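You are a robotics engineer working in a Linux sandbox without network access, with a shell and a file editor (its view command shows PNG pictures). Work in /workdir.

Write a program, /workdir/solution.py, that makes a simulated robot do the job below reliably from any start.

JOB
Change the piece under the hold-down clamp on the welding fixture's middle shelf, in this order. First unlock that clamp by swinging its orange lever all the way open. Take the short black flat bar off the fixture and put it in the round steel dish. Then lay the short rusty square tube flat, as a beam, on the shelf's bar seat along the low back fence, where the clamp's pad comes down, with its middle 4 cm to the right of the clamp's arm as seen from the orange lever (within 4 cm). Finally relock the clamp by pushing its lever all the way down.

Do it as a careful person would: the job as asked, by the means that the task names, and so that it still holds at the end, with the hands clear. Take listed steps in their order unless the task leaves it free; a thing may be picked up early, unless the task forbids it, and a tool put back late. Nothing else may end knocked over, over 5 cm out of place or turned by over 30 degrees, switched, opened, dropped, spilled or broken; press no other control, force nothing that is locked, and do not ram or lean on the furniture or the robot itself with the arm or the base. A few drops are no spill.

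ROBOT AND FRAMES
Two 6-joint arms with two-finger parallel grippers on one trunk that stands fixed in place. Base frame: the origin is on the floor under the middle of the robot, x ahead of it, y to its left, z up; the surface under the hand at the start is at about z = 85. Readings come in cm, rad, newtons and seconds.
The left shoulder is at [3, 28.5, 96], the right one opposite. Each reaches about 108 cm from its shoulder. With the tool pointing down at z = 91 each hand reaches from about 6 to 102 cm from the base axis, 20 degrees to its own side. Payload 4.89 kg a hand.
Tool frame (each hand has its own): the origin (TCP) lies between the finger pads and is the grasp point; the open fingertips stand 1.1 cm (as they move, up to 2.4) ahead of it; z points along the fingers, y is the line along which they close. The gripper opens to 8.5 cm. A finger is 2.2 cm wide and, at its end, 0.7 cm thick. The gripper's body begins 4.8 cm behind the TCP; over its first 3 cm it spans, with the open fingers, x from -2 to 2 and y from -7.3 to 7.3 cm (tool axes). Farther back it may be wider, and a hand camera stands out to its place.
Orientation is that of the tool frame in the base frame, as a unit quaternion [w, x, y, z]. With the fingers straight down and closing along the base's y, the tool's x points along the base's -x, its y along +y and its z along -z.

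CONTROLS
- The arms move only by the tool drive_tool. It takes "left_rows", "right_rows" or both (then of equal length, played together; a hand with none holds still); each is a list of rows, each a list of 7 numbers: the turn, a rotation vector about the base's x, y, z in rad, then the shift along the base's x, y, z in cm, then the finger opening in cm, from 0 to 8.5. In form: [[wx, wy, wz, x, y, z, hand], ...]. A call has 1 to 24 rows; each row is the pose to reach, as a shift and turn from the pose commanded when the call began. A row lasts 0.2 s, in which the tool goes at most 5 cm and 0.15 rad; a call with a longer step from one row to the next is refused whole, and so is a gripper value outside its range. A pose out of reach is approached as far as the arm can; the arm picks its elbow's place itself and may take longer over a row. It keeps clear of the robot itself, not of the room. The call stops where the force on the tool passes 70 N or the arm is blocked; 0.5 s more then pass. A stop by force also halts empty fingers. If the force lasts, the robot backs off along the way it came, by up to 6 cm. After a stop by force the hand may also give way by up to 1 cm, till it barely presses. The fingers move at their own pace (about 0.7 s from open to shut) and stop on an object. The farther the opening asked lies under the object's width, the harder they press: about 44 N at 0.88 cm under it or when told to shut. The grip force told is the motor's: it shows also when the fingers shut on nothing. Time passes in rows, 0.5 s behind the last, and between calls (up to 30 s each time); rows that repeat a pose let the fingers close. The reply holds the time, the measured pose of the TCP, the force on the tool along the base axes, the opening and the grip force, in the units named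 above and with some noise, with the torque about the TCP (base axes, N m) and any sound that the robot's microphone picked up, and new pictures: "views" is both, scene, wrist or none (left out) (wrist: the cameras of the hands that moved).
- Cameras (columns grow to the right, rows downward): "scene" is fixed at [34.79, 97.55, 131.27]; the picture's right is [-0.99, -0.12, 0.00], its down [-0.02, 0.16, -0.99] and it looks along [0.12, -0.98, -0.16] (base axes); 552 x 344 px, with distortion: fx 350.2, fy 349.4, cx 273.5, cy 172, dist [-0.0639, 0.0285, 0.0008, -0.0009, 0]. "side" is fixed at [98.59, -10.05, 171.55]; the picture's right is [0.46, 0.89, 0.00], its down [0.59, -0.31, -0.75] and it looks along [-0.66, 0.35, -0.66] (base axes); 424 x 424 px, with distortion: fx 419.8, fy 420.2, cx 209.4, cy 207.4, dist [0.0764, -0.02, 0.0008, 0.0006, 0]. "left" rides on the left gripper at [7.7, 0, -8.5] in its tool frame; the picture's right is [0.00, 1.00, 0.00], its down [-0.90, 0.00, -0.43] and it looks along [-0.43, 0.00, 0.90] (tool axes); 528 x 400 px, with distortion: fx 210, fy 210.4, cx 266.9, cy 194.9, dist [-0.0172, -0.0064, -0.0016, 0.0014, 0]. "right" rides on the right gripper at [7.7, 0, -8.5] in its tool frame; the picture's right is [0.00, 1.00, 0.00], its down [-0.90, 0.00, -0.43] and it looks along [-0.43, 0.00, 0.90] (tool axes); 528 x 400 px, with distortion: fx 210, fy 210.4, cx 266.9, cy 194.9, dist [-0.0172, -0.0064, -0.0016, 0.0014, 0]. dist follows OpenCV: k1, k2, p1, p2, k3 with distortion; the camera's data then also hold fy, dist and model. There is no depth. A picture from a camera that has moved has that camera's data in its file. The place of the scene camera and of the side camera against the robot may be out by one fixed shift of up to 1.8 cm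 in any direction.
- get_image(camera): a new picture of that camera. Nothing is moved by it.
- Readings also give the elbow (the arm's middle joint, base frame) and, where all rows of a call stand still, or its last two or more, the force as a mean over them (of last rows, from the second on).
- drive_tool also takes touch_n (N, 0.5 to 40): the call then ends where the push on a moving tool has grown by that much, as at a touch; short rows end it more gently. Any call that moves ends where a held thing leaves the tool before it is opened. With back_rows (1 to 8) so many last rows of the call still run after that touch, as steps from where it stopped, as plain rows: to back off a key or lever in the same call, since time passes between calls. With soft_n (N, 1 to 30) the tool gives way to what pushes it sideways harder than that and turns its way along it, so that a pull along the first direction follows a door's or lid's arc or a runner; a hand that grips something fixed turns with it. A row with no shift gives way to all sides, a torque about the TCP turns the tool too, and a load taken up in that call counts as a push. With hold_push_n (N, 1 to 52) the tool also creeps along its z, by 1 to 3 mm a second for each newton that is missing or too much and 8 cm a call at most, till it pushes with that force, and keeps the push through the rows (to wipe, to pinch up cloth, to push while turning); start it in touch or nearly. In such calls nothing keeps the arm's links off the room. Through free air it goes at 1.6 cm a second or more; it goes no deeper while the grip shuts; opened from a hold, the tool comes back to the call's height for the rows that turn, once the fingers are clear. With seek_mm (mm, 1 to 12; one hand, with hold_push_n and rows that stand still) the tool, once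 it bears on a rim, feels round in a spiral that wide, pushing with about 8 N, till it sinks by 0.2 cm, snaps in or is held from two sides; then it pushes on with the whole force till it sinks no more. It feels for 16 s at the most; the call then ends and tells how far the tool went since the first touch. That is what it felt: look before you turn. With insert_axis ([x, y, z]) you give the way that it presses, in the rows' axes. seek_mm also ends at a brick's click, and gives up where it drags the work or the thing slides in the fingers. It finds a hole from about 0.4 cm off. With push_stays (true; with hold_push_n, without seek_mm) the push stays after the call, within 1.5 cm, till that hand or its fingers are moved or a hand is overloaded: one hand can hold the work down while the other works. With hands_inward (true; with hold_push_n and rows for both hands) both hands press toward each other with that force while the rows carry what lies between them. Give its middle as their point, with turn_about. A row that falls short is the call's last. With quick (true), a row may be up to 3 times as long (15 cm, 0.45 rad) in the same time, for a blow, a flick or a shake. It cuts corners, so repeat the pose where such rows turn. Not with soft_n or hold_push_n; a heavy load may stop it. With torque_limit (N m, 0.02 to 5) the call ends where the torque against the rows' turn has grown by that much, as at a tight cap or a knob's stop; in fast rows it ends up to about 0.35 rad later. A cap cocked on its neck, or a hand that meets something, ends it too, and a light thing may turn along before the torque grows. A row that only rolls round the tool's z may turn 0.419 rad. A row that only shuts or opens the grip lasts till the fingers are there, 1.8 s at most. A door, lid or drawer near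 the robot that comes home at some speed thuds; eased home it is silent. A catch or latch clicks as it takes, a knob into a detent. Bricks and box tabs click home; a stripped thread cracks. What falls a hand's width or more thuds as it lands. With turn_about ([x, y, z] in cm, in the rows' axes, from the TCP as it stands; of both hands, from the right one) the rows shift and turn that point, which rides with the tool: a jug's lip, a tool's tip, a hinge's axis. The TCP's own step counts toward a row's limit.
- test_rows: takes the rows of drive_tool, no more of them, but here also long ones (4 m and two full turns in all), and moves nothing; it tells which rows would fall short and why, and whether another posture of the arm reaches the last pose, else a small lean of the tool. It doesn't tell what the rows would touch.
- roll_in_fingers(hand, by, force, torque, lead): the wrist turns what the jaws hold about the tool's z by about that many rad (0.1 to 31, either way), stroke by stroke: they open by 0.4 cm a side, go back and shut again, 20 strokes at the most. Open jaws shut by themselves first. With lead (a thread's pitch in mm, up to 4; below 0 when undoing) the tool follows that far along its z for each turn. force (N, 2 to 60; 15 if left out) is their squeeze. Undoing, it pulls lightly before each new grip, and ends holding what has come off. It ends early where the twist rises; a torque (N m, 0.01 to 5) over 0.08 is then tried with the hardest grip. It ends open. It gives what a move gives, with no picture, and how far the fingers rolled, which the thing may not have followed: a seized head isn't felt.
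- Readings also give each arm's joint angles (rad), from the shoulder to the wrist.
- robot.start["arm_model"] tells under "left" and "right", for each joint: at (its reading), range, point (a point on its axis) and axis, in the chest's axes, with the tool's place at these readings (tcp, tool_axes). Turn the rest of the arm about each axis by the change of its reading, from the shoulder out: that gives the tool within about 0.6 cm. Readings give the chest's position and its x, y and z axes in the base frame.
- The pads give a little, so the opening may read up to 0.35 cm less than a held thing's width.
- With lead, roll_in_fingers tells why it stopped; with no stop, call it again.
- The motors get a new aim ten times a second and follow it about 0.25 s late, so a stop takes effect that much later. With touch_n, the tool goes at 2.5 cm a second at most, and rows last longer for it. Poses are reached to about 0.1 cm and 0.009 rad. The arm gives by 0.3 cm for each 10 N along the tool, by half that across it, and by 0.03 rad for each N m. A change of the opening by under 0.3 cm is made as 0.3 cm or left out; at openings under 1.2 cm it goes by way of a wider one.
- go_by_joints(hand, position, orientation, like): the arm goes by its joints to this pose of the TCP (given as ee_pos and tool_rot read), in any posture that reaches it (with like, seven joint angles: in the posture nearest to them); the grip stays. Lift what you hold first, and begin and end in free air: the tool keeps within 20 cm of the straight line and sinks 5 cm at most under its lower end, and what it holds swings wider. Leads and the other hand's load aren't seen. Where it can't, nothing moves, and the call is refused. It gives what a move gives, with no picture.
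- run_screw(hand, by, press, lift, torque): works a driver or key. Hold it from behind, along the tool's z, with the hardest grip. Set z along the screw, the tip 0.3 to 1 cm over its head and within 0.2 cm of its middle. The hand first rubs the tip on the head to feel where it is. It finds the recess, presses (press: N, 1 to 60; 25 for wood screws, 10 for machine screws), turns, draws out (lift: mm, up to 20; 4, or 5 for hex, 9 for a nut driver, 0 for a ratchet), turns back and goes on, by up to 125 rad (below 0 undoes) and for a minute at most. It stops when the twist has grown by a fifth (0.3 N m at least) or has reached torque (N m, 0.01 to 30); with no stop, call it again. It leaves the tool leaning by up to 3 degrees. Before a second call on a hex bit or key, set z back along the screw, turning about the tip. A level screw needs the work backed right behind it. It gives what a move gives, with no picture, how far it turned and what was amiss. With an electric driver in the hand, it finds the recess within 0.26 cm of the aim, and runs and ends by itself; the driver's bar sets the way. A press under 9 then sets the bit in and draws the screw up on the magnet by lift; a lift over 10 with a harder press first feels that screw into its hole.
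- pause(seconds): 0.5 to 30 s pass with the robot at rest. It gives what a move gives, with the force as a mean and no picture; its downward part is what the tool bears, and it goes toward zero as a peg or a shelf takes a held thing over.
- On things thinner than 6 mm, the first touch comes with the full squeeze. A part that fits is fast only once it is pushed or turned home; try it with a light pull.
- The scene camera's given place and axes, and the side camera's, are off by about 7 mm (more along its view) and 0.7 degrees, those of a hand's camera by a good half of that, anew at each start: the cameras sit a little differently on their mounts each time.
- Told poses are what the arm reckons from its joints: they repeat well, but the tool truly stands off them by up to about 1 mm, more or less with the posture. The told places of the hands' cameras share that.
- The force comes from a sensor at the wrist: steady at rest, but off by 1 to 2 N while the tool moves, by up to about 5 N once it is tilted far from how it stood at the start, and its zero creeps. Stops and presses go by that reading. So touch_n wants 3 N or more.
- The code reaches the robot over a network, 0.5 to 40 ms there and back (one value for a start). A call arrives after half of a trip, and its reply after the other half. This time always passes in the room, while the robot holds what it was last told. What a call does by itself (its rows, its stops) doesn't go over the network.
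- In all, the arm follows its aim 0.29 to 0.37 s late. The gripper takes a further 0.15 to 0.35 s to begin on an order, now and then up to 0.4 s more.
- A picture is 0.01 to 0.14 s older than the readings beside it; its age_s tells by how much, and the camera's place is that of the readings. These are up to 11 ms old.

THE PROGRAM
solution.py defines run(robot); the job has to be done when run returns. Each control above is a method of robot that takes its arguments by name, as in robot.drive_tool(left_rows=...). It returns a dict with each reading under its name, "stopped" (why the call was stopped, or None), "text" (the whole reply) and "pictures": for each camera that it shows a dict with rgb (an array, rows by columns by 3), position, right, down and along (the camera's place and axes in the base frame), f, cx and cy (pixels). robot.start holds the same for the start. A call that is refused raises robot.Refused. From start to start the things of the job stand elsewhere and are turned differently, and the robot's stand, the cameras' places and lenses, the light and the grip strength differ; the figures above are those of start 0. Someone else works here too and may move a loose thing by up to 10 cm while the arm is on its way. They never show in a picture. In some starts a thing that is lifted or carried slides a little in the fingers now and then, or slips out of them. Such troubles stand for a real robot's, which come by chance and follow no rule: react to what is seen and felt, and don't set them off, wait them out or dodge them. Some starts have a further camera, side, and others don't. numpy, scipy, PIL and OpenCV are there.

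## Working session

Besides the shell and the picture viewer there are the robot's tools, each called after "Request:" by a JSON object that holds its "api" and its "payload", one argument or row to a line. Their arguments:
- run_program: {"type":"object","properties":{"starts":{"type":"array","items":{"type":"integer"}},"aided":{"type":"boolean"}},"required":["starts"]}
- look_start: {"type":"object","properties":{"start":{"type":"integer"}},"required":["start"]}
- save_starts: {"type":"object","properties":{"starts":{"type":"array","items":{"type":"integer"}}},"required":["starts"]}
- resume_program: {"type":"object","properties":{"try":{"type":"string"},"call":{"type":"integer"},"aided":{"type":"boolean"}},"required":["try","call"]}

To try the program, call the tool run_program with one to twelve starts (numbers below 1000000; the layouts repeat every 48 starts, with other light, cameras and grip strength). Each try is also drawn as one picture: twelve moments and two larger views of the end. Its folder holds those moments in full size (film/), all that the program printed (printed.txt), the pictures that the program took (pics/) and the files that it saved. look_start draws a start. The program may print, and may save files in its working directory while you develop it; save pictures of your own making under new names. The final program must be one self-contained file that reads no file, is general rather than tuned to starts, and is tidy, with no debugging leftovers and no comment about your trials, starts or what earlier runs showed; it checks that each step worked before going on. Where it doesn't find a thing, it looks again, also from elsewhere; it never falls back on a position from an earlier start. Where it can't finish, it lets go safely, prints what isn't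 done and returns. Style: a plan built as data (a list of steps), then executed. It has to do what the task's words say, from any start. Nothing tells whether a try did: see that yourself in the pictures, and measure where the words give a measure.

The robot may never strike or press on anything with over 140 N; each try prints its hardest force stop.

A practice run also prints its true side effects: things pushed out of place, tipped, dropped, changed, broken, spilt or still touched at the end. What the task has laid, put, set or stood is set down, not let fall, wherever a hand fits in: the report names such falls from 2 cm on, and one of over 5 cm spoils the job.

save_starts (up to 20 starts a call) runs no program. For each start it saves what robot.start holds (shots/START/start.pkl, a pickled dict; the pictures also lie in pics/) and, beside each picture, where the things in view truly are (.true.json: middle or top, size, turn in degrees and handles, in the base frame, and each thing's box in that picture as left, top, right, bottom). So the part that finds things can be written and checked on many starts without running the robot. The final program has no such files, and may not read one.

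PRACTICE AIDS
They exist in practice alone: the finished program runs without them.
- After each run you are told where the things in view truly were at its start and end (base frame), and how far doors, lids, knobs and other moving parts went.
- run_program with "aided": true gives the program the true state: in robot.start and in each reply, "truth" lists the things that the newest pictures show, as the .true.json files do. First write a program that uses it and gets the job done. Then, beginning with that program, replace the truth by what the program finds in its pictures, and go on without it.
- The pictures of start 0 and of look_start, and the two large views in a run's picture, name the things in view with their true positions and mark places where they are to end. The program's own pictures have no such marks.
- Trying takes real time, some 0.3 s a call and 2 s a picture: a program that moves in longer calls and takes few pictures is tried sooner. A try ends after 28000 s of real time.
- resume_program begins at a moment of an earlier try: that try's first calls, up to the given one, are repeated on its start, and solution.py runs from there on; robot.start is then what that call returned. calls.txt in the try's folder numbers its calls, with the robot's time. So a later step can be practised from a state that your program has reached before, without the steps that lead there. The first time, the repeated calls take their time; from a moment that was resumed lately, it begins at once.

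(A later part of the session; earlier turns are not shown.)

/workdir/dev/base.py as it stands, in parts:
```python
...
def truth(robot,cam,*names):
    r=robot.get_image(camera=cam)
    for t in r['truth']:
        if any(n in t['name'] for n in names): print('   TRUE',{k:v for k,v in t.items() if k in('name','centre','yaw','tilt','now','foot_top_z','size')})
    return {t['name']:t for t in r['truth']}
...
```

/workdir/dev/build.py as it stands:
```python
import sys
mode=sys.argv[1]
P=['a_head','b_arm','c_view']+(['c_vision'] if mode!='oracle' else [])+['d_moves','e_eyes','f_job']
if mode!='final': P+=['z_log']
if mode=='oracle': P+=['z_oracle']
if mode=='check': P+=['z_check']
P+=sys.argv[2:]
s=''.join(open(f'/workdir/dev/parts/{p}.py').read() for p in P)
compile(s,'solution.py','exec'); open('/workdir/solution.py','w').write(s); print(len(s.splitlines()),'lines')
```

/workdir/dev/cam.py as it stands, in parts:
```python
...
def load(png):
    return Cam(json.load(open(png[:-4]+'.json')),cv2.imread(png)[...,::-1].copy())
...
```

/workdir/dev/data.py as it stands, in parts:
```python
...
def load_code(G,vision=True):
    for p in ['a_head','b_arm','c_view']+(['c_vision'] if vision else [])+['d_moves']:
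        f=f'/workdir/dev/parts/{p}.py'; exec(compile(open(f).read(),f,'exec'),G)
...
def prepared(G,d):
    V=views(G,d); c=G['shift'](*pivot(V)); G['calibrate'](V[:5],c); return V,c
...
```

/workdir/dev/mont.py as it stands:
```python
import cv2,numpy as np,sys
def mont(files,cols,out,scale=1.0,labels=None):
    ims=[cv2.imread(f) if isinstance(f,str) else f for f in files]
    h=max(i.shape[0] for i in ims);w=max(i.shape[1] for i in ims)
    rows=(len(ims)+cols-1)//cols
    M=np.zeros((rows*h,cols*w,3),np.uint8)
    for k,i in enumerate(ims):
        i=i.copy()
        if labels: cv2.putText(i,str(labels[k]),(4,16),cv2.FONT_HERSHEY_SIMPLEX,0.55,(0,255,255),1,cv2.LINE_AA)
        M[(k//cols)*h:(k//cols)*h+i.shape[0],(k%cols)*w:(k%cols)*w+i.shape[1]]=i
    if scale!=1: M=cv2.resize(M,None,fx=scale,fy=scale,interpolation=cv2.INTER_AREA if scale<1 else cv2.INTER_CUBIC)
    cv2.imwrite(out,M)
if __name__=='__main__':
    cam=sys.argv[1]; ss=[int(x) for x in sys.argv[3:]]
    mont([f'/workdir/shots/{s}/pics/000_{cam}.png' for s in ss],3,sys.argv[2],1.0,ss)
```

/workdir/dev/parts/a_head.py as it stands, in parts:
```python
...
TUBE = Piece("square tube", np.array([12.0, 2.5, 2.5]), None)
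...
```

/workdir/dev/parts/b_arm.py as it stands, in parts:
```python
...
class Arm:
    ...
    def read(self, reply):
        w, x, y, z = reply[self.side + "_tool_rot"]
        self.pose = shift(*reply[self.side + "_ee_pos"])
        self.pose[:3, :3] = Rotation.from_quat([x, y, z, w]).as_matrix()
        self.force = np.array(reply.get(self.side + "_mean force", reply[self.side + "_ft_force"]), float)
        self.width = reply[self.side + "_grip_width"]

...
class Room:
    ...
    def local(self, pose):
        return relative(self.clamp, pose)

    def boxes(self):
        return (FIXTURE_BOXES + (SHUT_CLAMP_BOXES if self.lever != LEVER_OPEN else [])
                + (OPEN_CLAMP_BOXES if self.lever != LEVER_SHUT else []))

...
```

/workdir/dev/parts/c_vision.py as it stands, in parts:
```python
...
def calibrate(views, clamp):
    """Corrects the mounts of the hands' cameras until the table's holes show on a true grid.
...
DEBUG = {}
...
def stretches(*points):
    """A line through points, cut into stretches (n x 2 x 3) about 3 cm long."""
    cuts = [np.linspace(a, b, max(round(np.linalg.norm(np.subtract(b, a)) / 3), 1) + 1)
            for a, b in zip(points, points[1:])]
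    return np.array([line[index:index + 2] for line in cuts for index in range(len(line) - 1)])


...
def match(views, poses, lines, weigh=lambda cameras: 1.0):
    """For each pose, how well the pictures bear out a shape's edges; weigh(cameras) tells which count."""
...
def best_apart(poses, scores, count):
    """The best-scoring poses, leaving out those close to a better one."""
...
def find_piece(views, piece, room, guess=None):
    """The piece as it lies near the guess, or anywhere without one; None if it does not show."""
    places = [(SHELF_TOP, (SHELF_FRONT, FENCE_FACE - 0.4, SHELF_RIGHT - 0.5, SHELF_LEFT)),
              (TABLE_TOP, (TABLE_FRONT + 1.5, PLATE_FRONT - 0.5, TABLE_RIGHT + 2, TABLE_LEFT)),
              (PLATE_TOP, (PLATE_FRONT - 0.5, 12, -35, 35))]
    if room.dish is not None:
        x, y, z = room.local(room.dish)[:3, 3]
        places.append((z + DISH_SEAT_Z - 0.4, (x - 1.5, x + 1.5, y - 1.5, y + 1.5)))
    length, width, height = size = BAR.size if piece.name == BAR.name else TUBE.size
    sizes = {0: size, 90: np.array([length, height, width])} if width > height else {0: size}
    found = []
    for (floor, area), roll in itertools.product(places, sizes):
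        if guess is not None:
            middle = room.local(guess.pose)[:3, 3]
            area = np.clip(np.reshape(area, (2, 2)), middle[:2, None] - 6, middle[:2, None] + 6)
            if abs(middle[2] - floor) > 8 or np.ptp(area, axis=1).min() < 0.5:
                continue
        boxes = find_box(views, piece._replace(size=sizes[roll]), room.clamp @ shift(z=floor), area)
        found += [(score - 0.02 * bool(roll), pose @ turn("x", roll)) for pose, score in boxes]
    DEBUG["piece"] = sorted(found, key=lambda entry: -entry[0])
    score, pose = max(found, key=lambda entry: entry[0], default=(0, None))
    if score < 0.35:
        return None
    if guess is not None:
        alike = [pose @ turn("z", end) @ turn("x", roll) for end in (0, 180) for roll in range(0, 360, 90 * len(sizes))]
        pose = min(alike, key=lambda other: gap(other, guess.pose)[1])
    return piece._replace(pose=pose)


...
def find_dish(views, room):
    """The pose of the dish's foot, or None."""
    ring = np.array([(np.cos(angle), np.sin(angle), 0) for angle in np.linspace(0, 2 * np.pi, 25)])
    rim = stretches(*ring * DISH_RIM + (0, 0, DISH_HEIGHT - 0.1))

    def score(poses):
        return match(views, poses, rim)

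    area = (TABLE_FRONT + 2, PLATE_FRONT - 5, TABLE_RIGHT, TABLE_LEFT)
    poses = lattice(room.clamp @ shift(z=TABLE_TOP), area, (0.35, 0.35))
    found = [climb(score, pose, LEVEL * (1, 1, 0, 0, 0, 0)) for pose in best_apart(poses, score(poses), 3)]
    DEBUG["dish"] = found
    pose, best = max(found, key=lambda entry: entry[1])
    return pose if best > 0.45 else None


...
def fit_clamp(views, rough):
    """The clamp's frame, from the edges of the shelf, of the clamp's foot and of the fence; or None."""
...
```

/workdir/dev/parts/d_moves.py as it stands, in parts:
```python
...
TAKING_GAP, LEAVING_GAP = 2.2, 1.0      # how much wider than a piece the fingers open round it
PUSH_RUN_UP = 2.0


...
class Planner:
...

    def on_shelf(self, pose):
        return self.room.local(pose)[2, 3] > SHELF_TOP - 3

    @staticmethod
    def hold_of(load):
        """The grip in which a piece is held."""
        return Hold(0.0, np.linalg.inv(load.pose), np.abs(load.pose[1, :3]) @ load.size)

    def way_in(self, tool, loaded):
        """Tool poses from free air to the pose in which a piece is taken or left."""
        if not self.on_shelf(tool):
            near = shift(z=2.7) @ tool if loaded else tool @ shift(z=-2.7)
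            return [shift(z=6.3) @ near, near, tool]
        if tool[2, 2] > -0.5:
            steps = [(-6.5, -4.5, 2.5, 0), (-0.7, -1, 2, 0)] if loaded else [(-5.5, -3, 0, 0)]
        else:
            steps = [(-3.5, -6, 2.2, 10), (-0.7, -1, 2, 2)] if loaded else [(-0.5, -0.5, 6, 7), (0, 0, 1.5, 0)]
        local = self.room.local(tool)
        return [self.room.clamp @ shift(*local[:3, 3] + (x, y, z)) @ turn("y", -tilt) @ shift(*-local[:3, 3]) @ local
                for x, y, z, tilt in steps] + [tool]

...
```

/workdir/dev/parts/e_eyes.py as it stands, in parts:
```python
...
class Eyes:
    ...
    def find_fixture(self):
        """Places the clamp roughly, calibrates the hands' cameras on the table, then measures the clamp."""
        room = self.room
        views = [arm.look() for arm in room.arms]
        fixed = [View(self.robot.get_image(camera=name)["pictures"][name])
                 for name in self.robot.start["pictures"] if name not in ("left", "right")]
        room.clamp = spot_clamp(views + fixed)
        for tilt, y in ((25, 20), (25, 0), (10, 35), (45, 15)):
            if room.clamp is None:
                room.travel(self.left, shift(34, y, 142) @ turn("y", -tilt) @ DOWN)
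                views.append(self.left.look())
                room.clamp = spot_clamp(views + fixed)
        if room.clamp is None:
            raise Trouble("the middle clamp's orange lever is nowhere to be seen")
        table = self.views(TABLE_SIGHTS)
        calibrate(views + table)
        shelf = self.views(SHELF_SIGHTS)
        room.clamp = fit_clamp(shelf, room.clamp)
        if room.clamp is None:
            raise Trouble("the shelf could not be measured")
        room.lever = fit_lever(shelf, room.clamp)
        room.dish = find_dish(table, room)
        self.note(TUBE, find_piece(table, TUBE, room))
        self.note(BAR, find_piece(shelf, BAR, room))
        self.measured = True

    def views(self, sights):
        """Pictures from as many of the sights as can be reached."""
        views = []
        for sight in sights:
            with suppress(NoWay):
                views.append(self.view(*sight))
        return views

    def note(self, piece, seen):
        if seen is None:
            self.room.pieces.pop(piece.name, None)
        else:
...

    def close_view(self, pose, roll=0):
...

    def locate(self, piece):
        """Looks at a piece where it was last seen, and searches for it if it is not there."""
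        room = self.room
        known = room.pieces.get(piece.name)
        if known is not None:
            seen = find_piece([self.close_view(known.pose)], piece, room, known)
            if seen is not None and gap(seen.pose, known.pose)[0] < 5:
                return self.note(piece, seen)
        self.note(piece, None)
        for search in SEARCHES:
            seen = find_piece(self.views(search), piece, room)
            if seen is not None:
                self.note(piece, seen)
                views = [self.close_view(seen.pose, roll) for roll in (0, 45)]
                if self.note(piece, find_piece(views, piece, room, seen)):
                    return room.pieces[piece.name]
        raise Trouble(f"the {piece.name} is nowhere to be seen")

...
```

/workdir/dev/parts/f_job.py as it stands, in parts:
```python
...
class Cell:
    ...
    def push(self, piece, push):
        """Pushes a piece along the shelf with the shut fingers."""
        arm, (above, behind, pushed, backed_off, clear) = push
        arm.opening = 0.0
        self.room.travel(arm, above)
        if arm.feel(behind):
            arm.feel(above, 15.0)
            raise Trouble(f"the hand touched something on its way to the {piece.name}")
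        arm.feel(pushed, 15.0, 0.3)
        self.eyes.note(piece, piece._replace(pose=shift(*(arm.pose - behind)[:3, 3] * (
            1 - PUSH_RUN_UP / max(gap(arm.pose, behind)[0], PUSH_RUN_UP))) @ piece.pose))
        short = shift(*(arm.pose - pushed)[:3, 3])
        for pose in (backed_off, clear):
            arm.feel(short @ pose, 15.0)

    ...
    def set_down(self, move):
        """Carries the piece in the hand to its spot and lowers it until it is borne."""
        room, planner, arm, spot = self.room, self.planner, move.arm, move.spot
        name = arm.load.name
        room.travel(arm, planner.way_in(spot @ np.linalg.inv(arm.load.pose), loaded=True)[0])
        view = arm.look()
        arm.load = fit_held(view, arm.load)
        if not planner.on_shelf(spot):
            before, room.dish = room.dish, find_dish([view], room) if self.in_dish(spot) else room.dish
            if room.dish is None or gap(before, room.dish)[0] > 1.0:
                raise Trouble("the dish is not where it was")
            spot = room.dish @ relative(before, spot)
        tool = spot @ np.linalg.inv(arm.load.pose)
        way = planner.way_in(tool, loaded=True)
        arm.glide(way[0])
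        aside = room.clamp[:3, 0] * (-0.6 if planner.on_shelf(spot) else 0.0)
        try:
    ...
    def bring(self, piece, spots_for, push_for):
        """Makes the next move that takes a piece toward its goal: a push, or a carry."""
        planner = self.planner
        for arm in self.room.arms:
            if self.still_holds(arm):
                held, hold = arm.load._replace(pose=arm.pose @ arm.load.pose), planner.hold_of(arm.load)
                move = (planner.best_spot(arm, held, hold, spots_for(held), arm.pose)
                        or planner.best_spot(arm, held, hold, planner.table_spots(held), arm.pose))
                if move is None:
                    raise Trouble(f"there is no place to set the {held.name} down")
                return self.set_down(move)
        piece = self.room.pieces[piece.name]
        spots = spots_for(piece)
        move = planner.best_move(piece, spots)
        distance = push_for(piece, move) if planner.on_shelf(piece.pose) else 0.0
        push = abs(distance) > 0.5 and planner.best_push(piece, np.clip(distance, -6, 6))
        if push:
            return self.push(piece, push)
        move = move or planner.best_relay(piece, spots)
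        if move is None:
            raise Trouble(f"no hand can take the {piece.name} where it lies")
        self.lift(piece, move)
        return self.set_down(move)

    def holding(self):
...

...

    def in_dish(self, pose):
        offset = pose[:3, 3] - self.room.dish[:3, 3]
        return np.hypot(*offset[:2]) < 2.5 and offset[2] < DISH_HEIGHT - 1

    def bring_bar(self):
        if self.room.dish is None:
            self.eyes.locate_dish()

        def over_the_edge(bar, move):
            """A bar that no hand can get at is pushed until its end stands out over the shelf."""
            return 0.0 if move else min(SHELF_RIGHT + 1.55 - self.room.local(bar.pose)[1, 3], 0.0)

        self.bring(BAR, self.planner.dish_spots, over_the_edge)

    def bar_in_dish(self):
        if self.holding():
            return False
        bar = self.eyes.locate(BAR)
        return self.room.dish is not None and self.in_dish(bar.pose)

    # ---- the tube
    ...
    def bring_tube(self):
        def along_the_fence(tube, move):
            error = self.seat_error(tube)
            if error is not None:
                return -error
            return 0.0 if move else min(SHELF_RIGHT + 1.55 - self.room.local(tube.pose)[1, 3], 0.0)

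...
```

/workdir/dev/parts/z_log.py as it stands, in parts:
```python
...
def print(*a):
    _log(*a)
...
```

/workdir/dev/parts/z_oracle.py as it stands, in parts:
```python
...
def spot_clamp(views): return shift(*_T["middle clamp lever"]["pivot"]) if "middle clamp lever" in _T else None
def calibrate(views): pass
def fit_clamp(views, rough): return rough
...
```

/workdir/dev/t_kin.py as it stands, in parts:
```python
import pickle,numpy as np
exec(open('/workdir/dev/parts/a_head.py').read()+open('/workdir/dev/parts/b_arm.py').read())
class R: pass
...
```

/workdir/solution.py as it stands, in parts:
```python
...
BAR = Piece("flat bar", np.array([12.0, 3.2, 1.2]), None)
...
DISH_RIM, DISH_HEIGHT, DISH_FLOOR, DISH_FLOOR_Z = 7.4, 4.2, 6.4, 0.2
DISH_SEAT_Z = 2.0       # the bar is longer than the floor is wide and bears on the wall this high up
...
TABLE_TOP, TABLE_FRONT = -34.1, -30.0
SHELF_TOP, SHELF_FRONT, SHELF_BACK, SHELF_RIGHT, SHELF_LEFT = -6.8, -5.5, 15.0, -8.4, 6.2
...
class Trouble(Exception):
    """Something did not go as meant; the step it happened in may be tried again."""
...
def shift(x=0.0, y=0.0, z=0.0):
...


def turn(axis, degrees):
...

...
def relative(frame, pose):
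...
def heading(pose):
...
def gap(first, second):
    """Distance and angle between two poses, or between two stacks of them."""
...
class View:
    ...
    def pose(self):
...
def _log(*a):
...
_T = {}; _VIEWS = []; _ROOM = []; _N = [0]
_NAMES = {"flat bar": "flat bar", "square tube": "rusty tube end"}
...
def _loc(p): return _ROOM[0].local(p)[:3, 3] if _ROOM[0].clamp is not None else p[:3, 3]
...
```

```bash
cd /workdir; python - <<'E'
p='/workdir/dev/parts/c_vision.py'; s=open(p).read()
s=s.replace("    rim = stretches(*ring * DISH_RIM + (0, 0, DISH_HEIGHT - 0.1))\n","    rim = np.vstack([stretches(*ring * (DISH_RIM + side) + (0, 0, DISH_HEIGHT - 0.1)) for side in (-0.3, 0.2)])\n")
s=s.replace("    return pose if best > 0.45 else None","    return pose if best > 0.42 else None")
s=s.replace('''        found += [(score - 0.02 * bool(roll), pose @ turn("x", roll)) for pose, score in boxes]
''','''        found += [(score - 0.02 * bool(roll), pose @ turn("x", roll)) for pose, score in boxes
                  if floor != TABLE_TOP or room.dish is None or gap(pose, room.dish)[0] > DISH_RIM]
''')
open(p,'w').write(s)
p='/workdir/dev/parts/e_eyes.py'; s=open(p).read()
s=s.replace("        calibrate(views + table)\n","        room.clamp = calibrate(views + table, room.clamp)\n")
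s=s.replace('''        room.clamp = fit_clamp(shelf, room.clamp)
        if room.clamp is None:
            raise Trouble("the shelf could not be measured")
''','''        clamp = fit_clamp(shelf, room.clamp)
        if clamp is None:
            raise Trouble("the shelf could not be measured")
        room.clamp = clamp
''')
s=s.replace('''            seen = find_piece([self.close_view(known.pose)], piece, room, known)
''','''            views = [self.close_view(known.pose)]
            if room.in_dish(known.pose):
                room.dish = find_dish(views, room)
            seen = find_piece(views, piece, room, known)
''')
open(p,'w').write(s)
p='/workdir/dev/parts/b_arm.py'; s=open(p).read()
s=s.replace('''    def boxes(self):
''','''    def on_shelf(self, pose):
        return self.local(pose)[2, 3] > SHELF_TOP - 3

    def in_dish(self, pose):
        return self.dish is not None and gap(pose, self.dish @ shift(z=DISH_SEAT_Z))[0] < 2.8

    def boxes(self):
''')
open(p,'w').write(s)
p='/workdir/dev/parts/d_moves.py'; s=open(p).read()
s=s.replace('''    def on_shelf(self, pose):
        return self.room.local(pose)[2, 3] > SHELF_TOP - 3

''','').replace("self.on_shelf(","self.room.on_shelf(")
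open(p,'w').write(s)
p='/workdir/dev/parts/f_job.py'; s=open(p).read()
s=s.replace("planner.on_shelf(piece.pose)","self.room.on_shelf(piece.pose)").replace("planner.on_shelf(","room.on_shelf(").replace("self.in_dish(spot)","room.in_dish(spot)")
a=s.index("    def in_dish(self"); b=s.index("    def bring_bar")
s=s[:a]+s[b:]
s=s.replace('''        if self.holding():
            return False
        bar = self.eyes.locate(BAR)
        return self.room.dish is not None and self.in_dish(bar.pose)
''','''        return not self.holding() and self.room.in_dish(self.eyes.locate(BAR).pose)
''')
s=s.replace('''        self.eyes.note(piece, piece._replace(pose=shift(*(arm.pose - behind)[:3, 3] * (
            1 - PUSH_RUN_UP / max(gap(arm.pose, behind)[0], PUSH_RUN_UP))) @ piece.pose))
''','''        way = (arm.pose - behind)[:3, 3]
        moved = way * (1 - PUSH_RUN_UP / max(np.linalg.norm(way), PUSH_RUN_UP))
        self.eyes.note(piece, piece._replace(pose=shift(*moved) @ piece.pose))
''')
s=s.replace("                return -error\n","                return -error - PUSH_SLACK * np.sign(error)\n")
open(p,'w').write(s)
p='/workdir/dev/parts/d_moves.py'; s=open(p).read()
s=s.replace("PUSH_RUN_UP = 2.0\n","PUSH_RUN_UP, PUSH_SLACK = 2.0, 0.4      # a push begins so far off a piece, and moves it so much too little\n")
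open(p,'w').write(s)
p='/workdir/dev/parts/z_oracle.py'; s=open(p).read()
s=s.replace("def calibrate(views): pass","def calibrate(views, clamp): return clamp")
open(p,'w').write(s)
E
cat > dev/parts/z_check.py <<'E'


# ================= DEV CHECK
def _tr(views, name):
    for v in views[::-1]:
        if name in getattr(v, "truth", {}): return v.truth[name]
def _chk(name, after):
    old = globals()[name]
    def new(*a, **k):
        r = old(*a, **k)
        try: after(r, *a, **k)
        except Exception as e: _log("    checkfail", name, repr(e))
        return r
    globals()[name] = new
def _piv(): return np.array(_T["middle clamp lever"]["pivot"]) if "middle clamp lever" in _T else np.full(3, np.nan)
_chk("spot_clamp", lambda r, v: _log("  V spot", None if r is None else r[:3, 3] - _piv()))
_chk("fit_clamp", lambda r, v, c: _log("  V clamp", None if r is None else (r[:3, 3] - _piv(), round(heading(r), 2)), np.array(DEBUG["clamp"])))
_chk("fit_lever", lambda r, v, c: _log("  V lever", r, np.array(DEBUG["lever"]), "true", (_tr(v, "middle clamp lever") or {}).get("now")))
def _cd(r, v, room):
    t = _tr(v, "steel parts dish"); e = None if r is None or t is None else r[:2, 3] - t["centre"][:2]
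    _log("  V dish", "BAD" if t and (e is None or np.hypot(*e) > .4) else "", None if r is None else _loc(r), "err", e, np.array([s for p, s in DEBUG["dish"]]))
_chk("find_dish", _cd)
def _cp(r, v, piece, room, guess=None):
    t = _tr(v, _NAMES[piece.name]); e = None; F = DEBUG["piece"]
    if r is not None and t is not None:
        d = relative(shift(*t["centre"]) @ turn("z", t["yaw"]), r.pose); e = np.array([*d[:3, 3], (heading(d) + 90) % 180 - 90])
    _log("  V piece", "BAD" if t and (e is None or np.abs(e[:3]).max() > .4 or abs(e[3]) > 4) else "", piece.name, None if r is None else (_loc(r.pose), round(heading(r.pose))), "err", e,
         np.array([F[0][0]] + [s for s, p in F if gap(p, F[0][1])[0] > 1][:1]) if F else None, "true", t and (_loc(shift(*t["centre"])), t["yaw"], t["tilt"]))
_chk("find_piece", _cp)
def _ch(r, v, load):
    t = _tr([v], _NAMES[load.name]); e = t and r.pose[:3, 3] - relative(v.tool, shift(*t["centre"]))[:3, 3]
    _log("  V held", "BAD" if t and np.abs(e).max() > .35 else "", load.name, "moved", (r.pose - load.pose)[:3, 3], round(gap(r.pose, load.pose)[1], 1), "err", e, np.array(DEBUG["held"]))
_chk("fit_held", _ch)
E
grep -n "calibrate\|find_dish\|def look\|View" dev/mock.py | head; python dev/build.py check; python -m pyflakes solution.py 2>&1 | head
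```

```text
1638 lines
python3.13: No module named pyflakes
```

Request:
{"api": "run_program", "payload": {
  "starts": [1],
  "aided": true
}}

```text
start 1: the program crashed; ended at 26 s after 15 calls; force stops 0; side effects: none; picture: runs/016_start1/film.png
truly, at the start (base frame, cm): middle clamp lever middle [47.8, 13.8, 116.8], turned to -0.0 degrees (shut 0.0, open 58.0); flat bar middle [64.0, 10.0, 112.9], turned -90.0 degrees; steel parts dish middle [33.0, -8.5, 87.1], turned 17.0 degrees; rusty tube end middle [40.8, 18.6, 86.3], turned -148.0 degrees; crossbar seat top [65.4, 15.1, 112.3], turned -90.0 degrees; right clamp bar middle [61.3, -16.0, 138.7], turned to 0.0 degrees (shut -1.0, open 82.0); right push clamp plunger middle [66.1, -15.6, 133.5], slid to 0.0 (shut -0.1, open 1.4); right push clamp lever middle [64.7, -23.6, 133.5], turned to 0.0 degrees (shut 0.0, open 98.0); right clamp lever middle [62.9, -29.5, 138.7], turned to -0.0 degrees (shut 0.0, open 58.0); middle clamp bar middle [61.4, 13.8, 118.2], turned to -0.0 degrees (shut -1.0, open 82.0); left clamp bar middle [61.3, 46.2, 138.1], turned to 0.0 degrees (shut -1.0, open 82.0); left push clamp lever middle [62.1, 48.6, 133.6], turned to 98.0 degrees (shut 0.0, open 98.0); left push clamp plunger middle [66.1, 47.0, 133.6], slid to 1.21 (shut -0.1, open 1.4); foot plate middle [65.9, -12.6, 104.8], turned -90.0 degrees
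truly, at the end (base frame, cm): middle clamp lever middle [47.8, 13.8, 116.8], turned to -0.0 degrees (shut 0.0, open 58.0); flat bar middle [64.0, 10.0, 112.9], turned -90.0 degrees; steel parts dish middle [33.0, -8.5, 87.1], turned 17.0 degrees; rusty tube end middle [40.8, 18.6, 86.3], turned -148.0 degrees; crossbar seat top [65.4, 15.1, 112.3], turned -90.0 degrees; middle clamp bar middle [61.4, 13.8, 118.2], turned to -0.0 degrees (shut -1.0, open 82.0); welding fixture middle [63.7, 14.8, 115.6], turned -90.0 degrees; right clamp bar middle [61.3, -16.0, 138.7], turned to 0.0 degrees (shut -1.0, open 82.0); right push clamp plunger middle [66.1, -15.6, 133.5], slid to 0.0 (shut -0.1, open 1.4); right clamp lever middle [62.9, -29.5, 138.7], turned to -0.0 degrees (shut 0.0, open 58.0); foot plate middle [65.9, -12.6, 104.8], turned -90.0 degrees; left clamp bar middle [61.3, 46.2, 138.1], turned to 0.0 degrees (shut -1.0, open 82.0); left push clamp lever middle [62.1, 48.6, 133.6], turned to 98.0 degrees (shut 0.0, open 98.0); right push clamp lever middle [64.7, -23.6, 133.5], turned to 0.0 degrees (shut 0.0, open 98.0); foot plate middle [65.4, 41.8, 104.8], turned -90.0 degrees; foot plate middle [32.4, -50.0, 91.3], turned -90.0 degrees
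truly, parts that move: middle clamp lever turns from 0 (shut) to 58 (open) degrees: -0 at the start, -0 to -0 on the way, -0 at the end; right clamp bar turns from -1 (shut) to 82 (open) degrees: 0 at the start, 0 to 0 on the way, 0 at the end; right push clamp plunger slides from -1 (shut) to 14 (open) mm: 0 at the start, 0 to 0 on the way, 0 at the end; right push clamp lever turns from 0 (shut) to 98 (open) degrees: 0 at the start, 0 to 0 on the way, 0 at the end; right clamp lever turns from 0 (shut) to 58 (open) degrees: -0 at the start, -0 to -0 on the way, -0 at the end; middle clamp bar turns from -1 (shut) to 82 (open) degrees: -0 at the start, -0 to -0 on the way, -0 at the end; left clamp bar turns from -1 (shut) to 82 (open) degrees: 0 at the start, 0 to 0 on the way, 0 at the end; left push clamp lever turns from 0 (shut) to 98 (open) degrees: 98 at the start, 98 to 98 on the way, 98 at the end
Traceback (most recent call last):
  File "solution.py", line 1604, in run
    _run(spy)
    ~~~~^^^^^
  File "solution.py", line 1534, in run
    if not carry_out(cell, step):
           ~~~~~~~~~^^^^^^^^^^^^
  File "solution.py", line 1524, in carry_out
    step.act(cell)
    ~~~~~~~~^^^^^^
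  File "solution.py", line 1505, in <lambda>
    Step("find the fixture", lambda cell: cell.eyes.find_fixture(), lambda cell: cell.eyes.measured, 3),
                                          ~~~~~~~~~~~~~~~~~~~~~~^^
  File "solution.py", line 1193, in find_fixture
    self.note(TUBE, find_piece(table, TUBE, room))
                    ~~~~~~~~~~^^^^^^^^^^^^^^^^^^^
  File "solution.py", line 1615, in new
    r = old(*a, **k)
  File "solution.py", line 856, in find_piece
    boxes = find_box(views, piece._replace(size=sizes[roll]), room.clamp @ shift(z=floor), area)
  File "solution.py", line 832, in find_box
    rough = best_apart(poses, match(views, poses, sides) * np.sqrt(alike), 60)
                              ~~~~~^^^^^^^^^^^^^^^^^^^^^
  File "solution.py", line 732, in match
    strength, seen = edge_strength(view, poses, lines)
                     ~~~~~~~~~~~~~^^^^^^^^^^^^^^^^^^^^
  File "solution.py", line 715, in edge_strength
    ends = view.project(apply(poses, lines.reshape(-1, 3))).astype(np.float32).reshape(len(poses), -1, 2, 2)
ValueError: cannot reshape array of size 0 into shape (0,newaxis,2,2)
```

```bash
cd /workdir; python - <<'E'
p='/workdir/dev/parts/c_vision.py'; s=open(p).read()
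s=s.replace('''    rough = best_apart(poses, match(views, poses, sides) * np.sqrt(alike), 60)
    if not rough:
        return []
''','''    if not len(poses):
        return []
    rough = best_apart(poses, match(views, poses, sides) * np.sqrt(alike), 60)
''')
open(p,'w').write(s)
E
cat > dev/t16.py <<'E'
import sys,json,time; sys.path.insert(0,'/workdir/dev')
from data import *
from types import SimpleNamespace as NS
G=globals(); load_code(G)
V,c=prepared(G,'runs/016_start1'); room=NS(clamp=c,dish=None,local=lambda p:relative(c,p))
for vs in (V[2:5],V[5:7],[]):
  room.dish=find_dish(vs,room); print('dish',max(s for p,s in DEBUG['dish']))
  for P in (TUBE,BAR):
    t=time.time(); r=find_piece(vs,P,room); print(P.name,r and relative(c,r.pose)[:3,3],[(round(float(s),2),relative(c,p)[:3,3].round().tolist()) for s,p in DEBUG['piece'][:3]],round(time.time()-t,1))
E
export OMP_NUM_THREADS=1 OPENBLAS_NUM_THREADS=1; python dev/t16.py; python dev/build.py check
```

```text
dish 0.6856402919764152
square tube [-14.13   4.77 -32.85] [(0.54, [-14.0, 5.0, -33.0]), (0.54, [-14.0, 5.0, -33.0]), (0.54, [-14.0, 5.0, -33.0])] 9.5
flat bar [  1.76 -36.03 -32.5 ] [(0.42, [2.0, -36.0, -32.0]), (0.41, [3.0, 3.0, -32.0]), (0.4, [2.0, 31.0, -32.0])] 14.7
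dish 0.4024802795000763
square tube [-14.05   4.75 -32.85] [(0.57, [-14.0, 5.0, -33.0]), (0.57, [-14.0, 5.0, -33.0]), (0.5, [-14.0, 5.0, -33.0])] 5.7
flat bar [ 9.03 -3.67 -6.2 ] [(0.44, [9.0, -4.0, -6.0]), (0.41, [9.0, -4.0, -6.0]), (0.37, [9.0, -5.0, -6.0])] 10.7
dish 0.0
square tube None [] 0.2
flat bar None [] 0.3
1638 lines
```

```bash
cd /workdir; ls; ls dev dev/parts runs; wc -l dev/parts/*.py solution.py; cat dev/build.py
```

```text
dev
pics
runs
shots
solution.py
start0
dev:
base.py
boxes.py
build.py
cam.py
data.py
kin.py
lv.py
m1.png
m2.png
m3.png
mock.py
mont.py
parts
s0_left.png
s0_right.png
s0_scene.png
s0_side.png
show.py
summ.py
t1.py
t10.py
t11.py
t12.py
t13.py
t14.py
t15.py
t16.py
t2.py
t3.py
t4.py
t5.py
t6.py
t7.py
t8.py
t9.py
t_kin.py
t_plan.py

dev/parts:
a_head.py
b_arm.py
c_view.py
c_vision.py
d_moves.py
e_eyes.py
f_job.py
z_check.py
z_log.py
z_oracle.py
z_x.py

runs:
004_start0
005_start0
006_start3
007_start3
008_start0
008_start3
009_start0
010_start0
010_start3
011_start13
011_start3
011_start32
011_start47
012_start11
012_start13
012_start29
012_start3
012_start47
012_start5
013_start3
014_start13
014_start18
014_start3
014_start5
016_start1
   121 dev/parts/a_head.py
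   384 dev/parts/b_arm.py
    80 dev/parts/c_view.py
   350 dev/parts/c_vision.py
   185 dev/parts/d_moves.py
   134 dev/parts/e_eyes.py
   284 dev/parts/f_job.py
    33 dev/parts/z_check.py
    67 dev/parts/z_log.py
    34 dev/parts/z_oracle.py
    12 dev/parts/z_x.py
  1638 solution.py
  3322 total
import sys
mode=sys.argv[1]
P=['a_head','b_arm','c_view']+(['c_vision'] if mode!='oracle' else [])+['d_moves','e_eyes','f_job']
if mode!='final': P+=['z_log']
if mode=='oracle': P+=['z_oracle']
if mode=='check': P+=['z_check']
P+=sys.argv[2:]
s=''.join(open(f'/workdir/dev/parts/{p}.py').read() for p in P)
compile(s,'solution.py','exec'); open('/workdir/solution.py','w').write(s); print(len(s.splitlines()),'lines')
```

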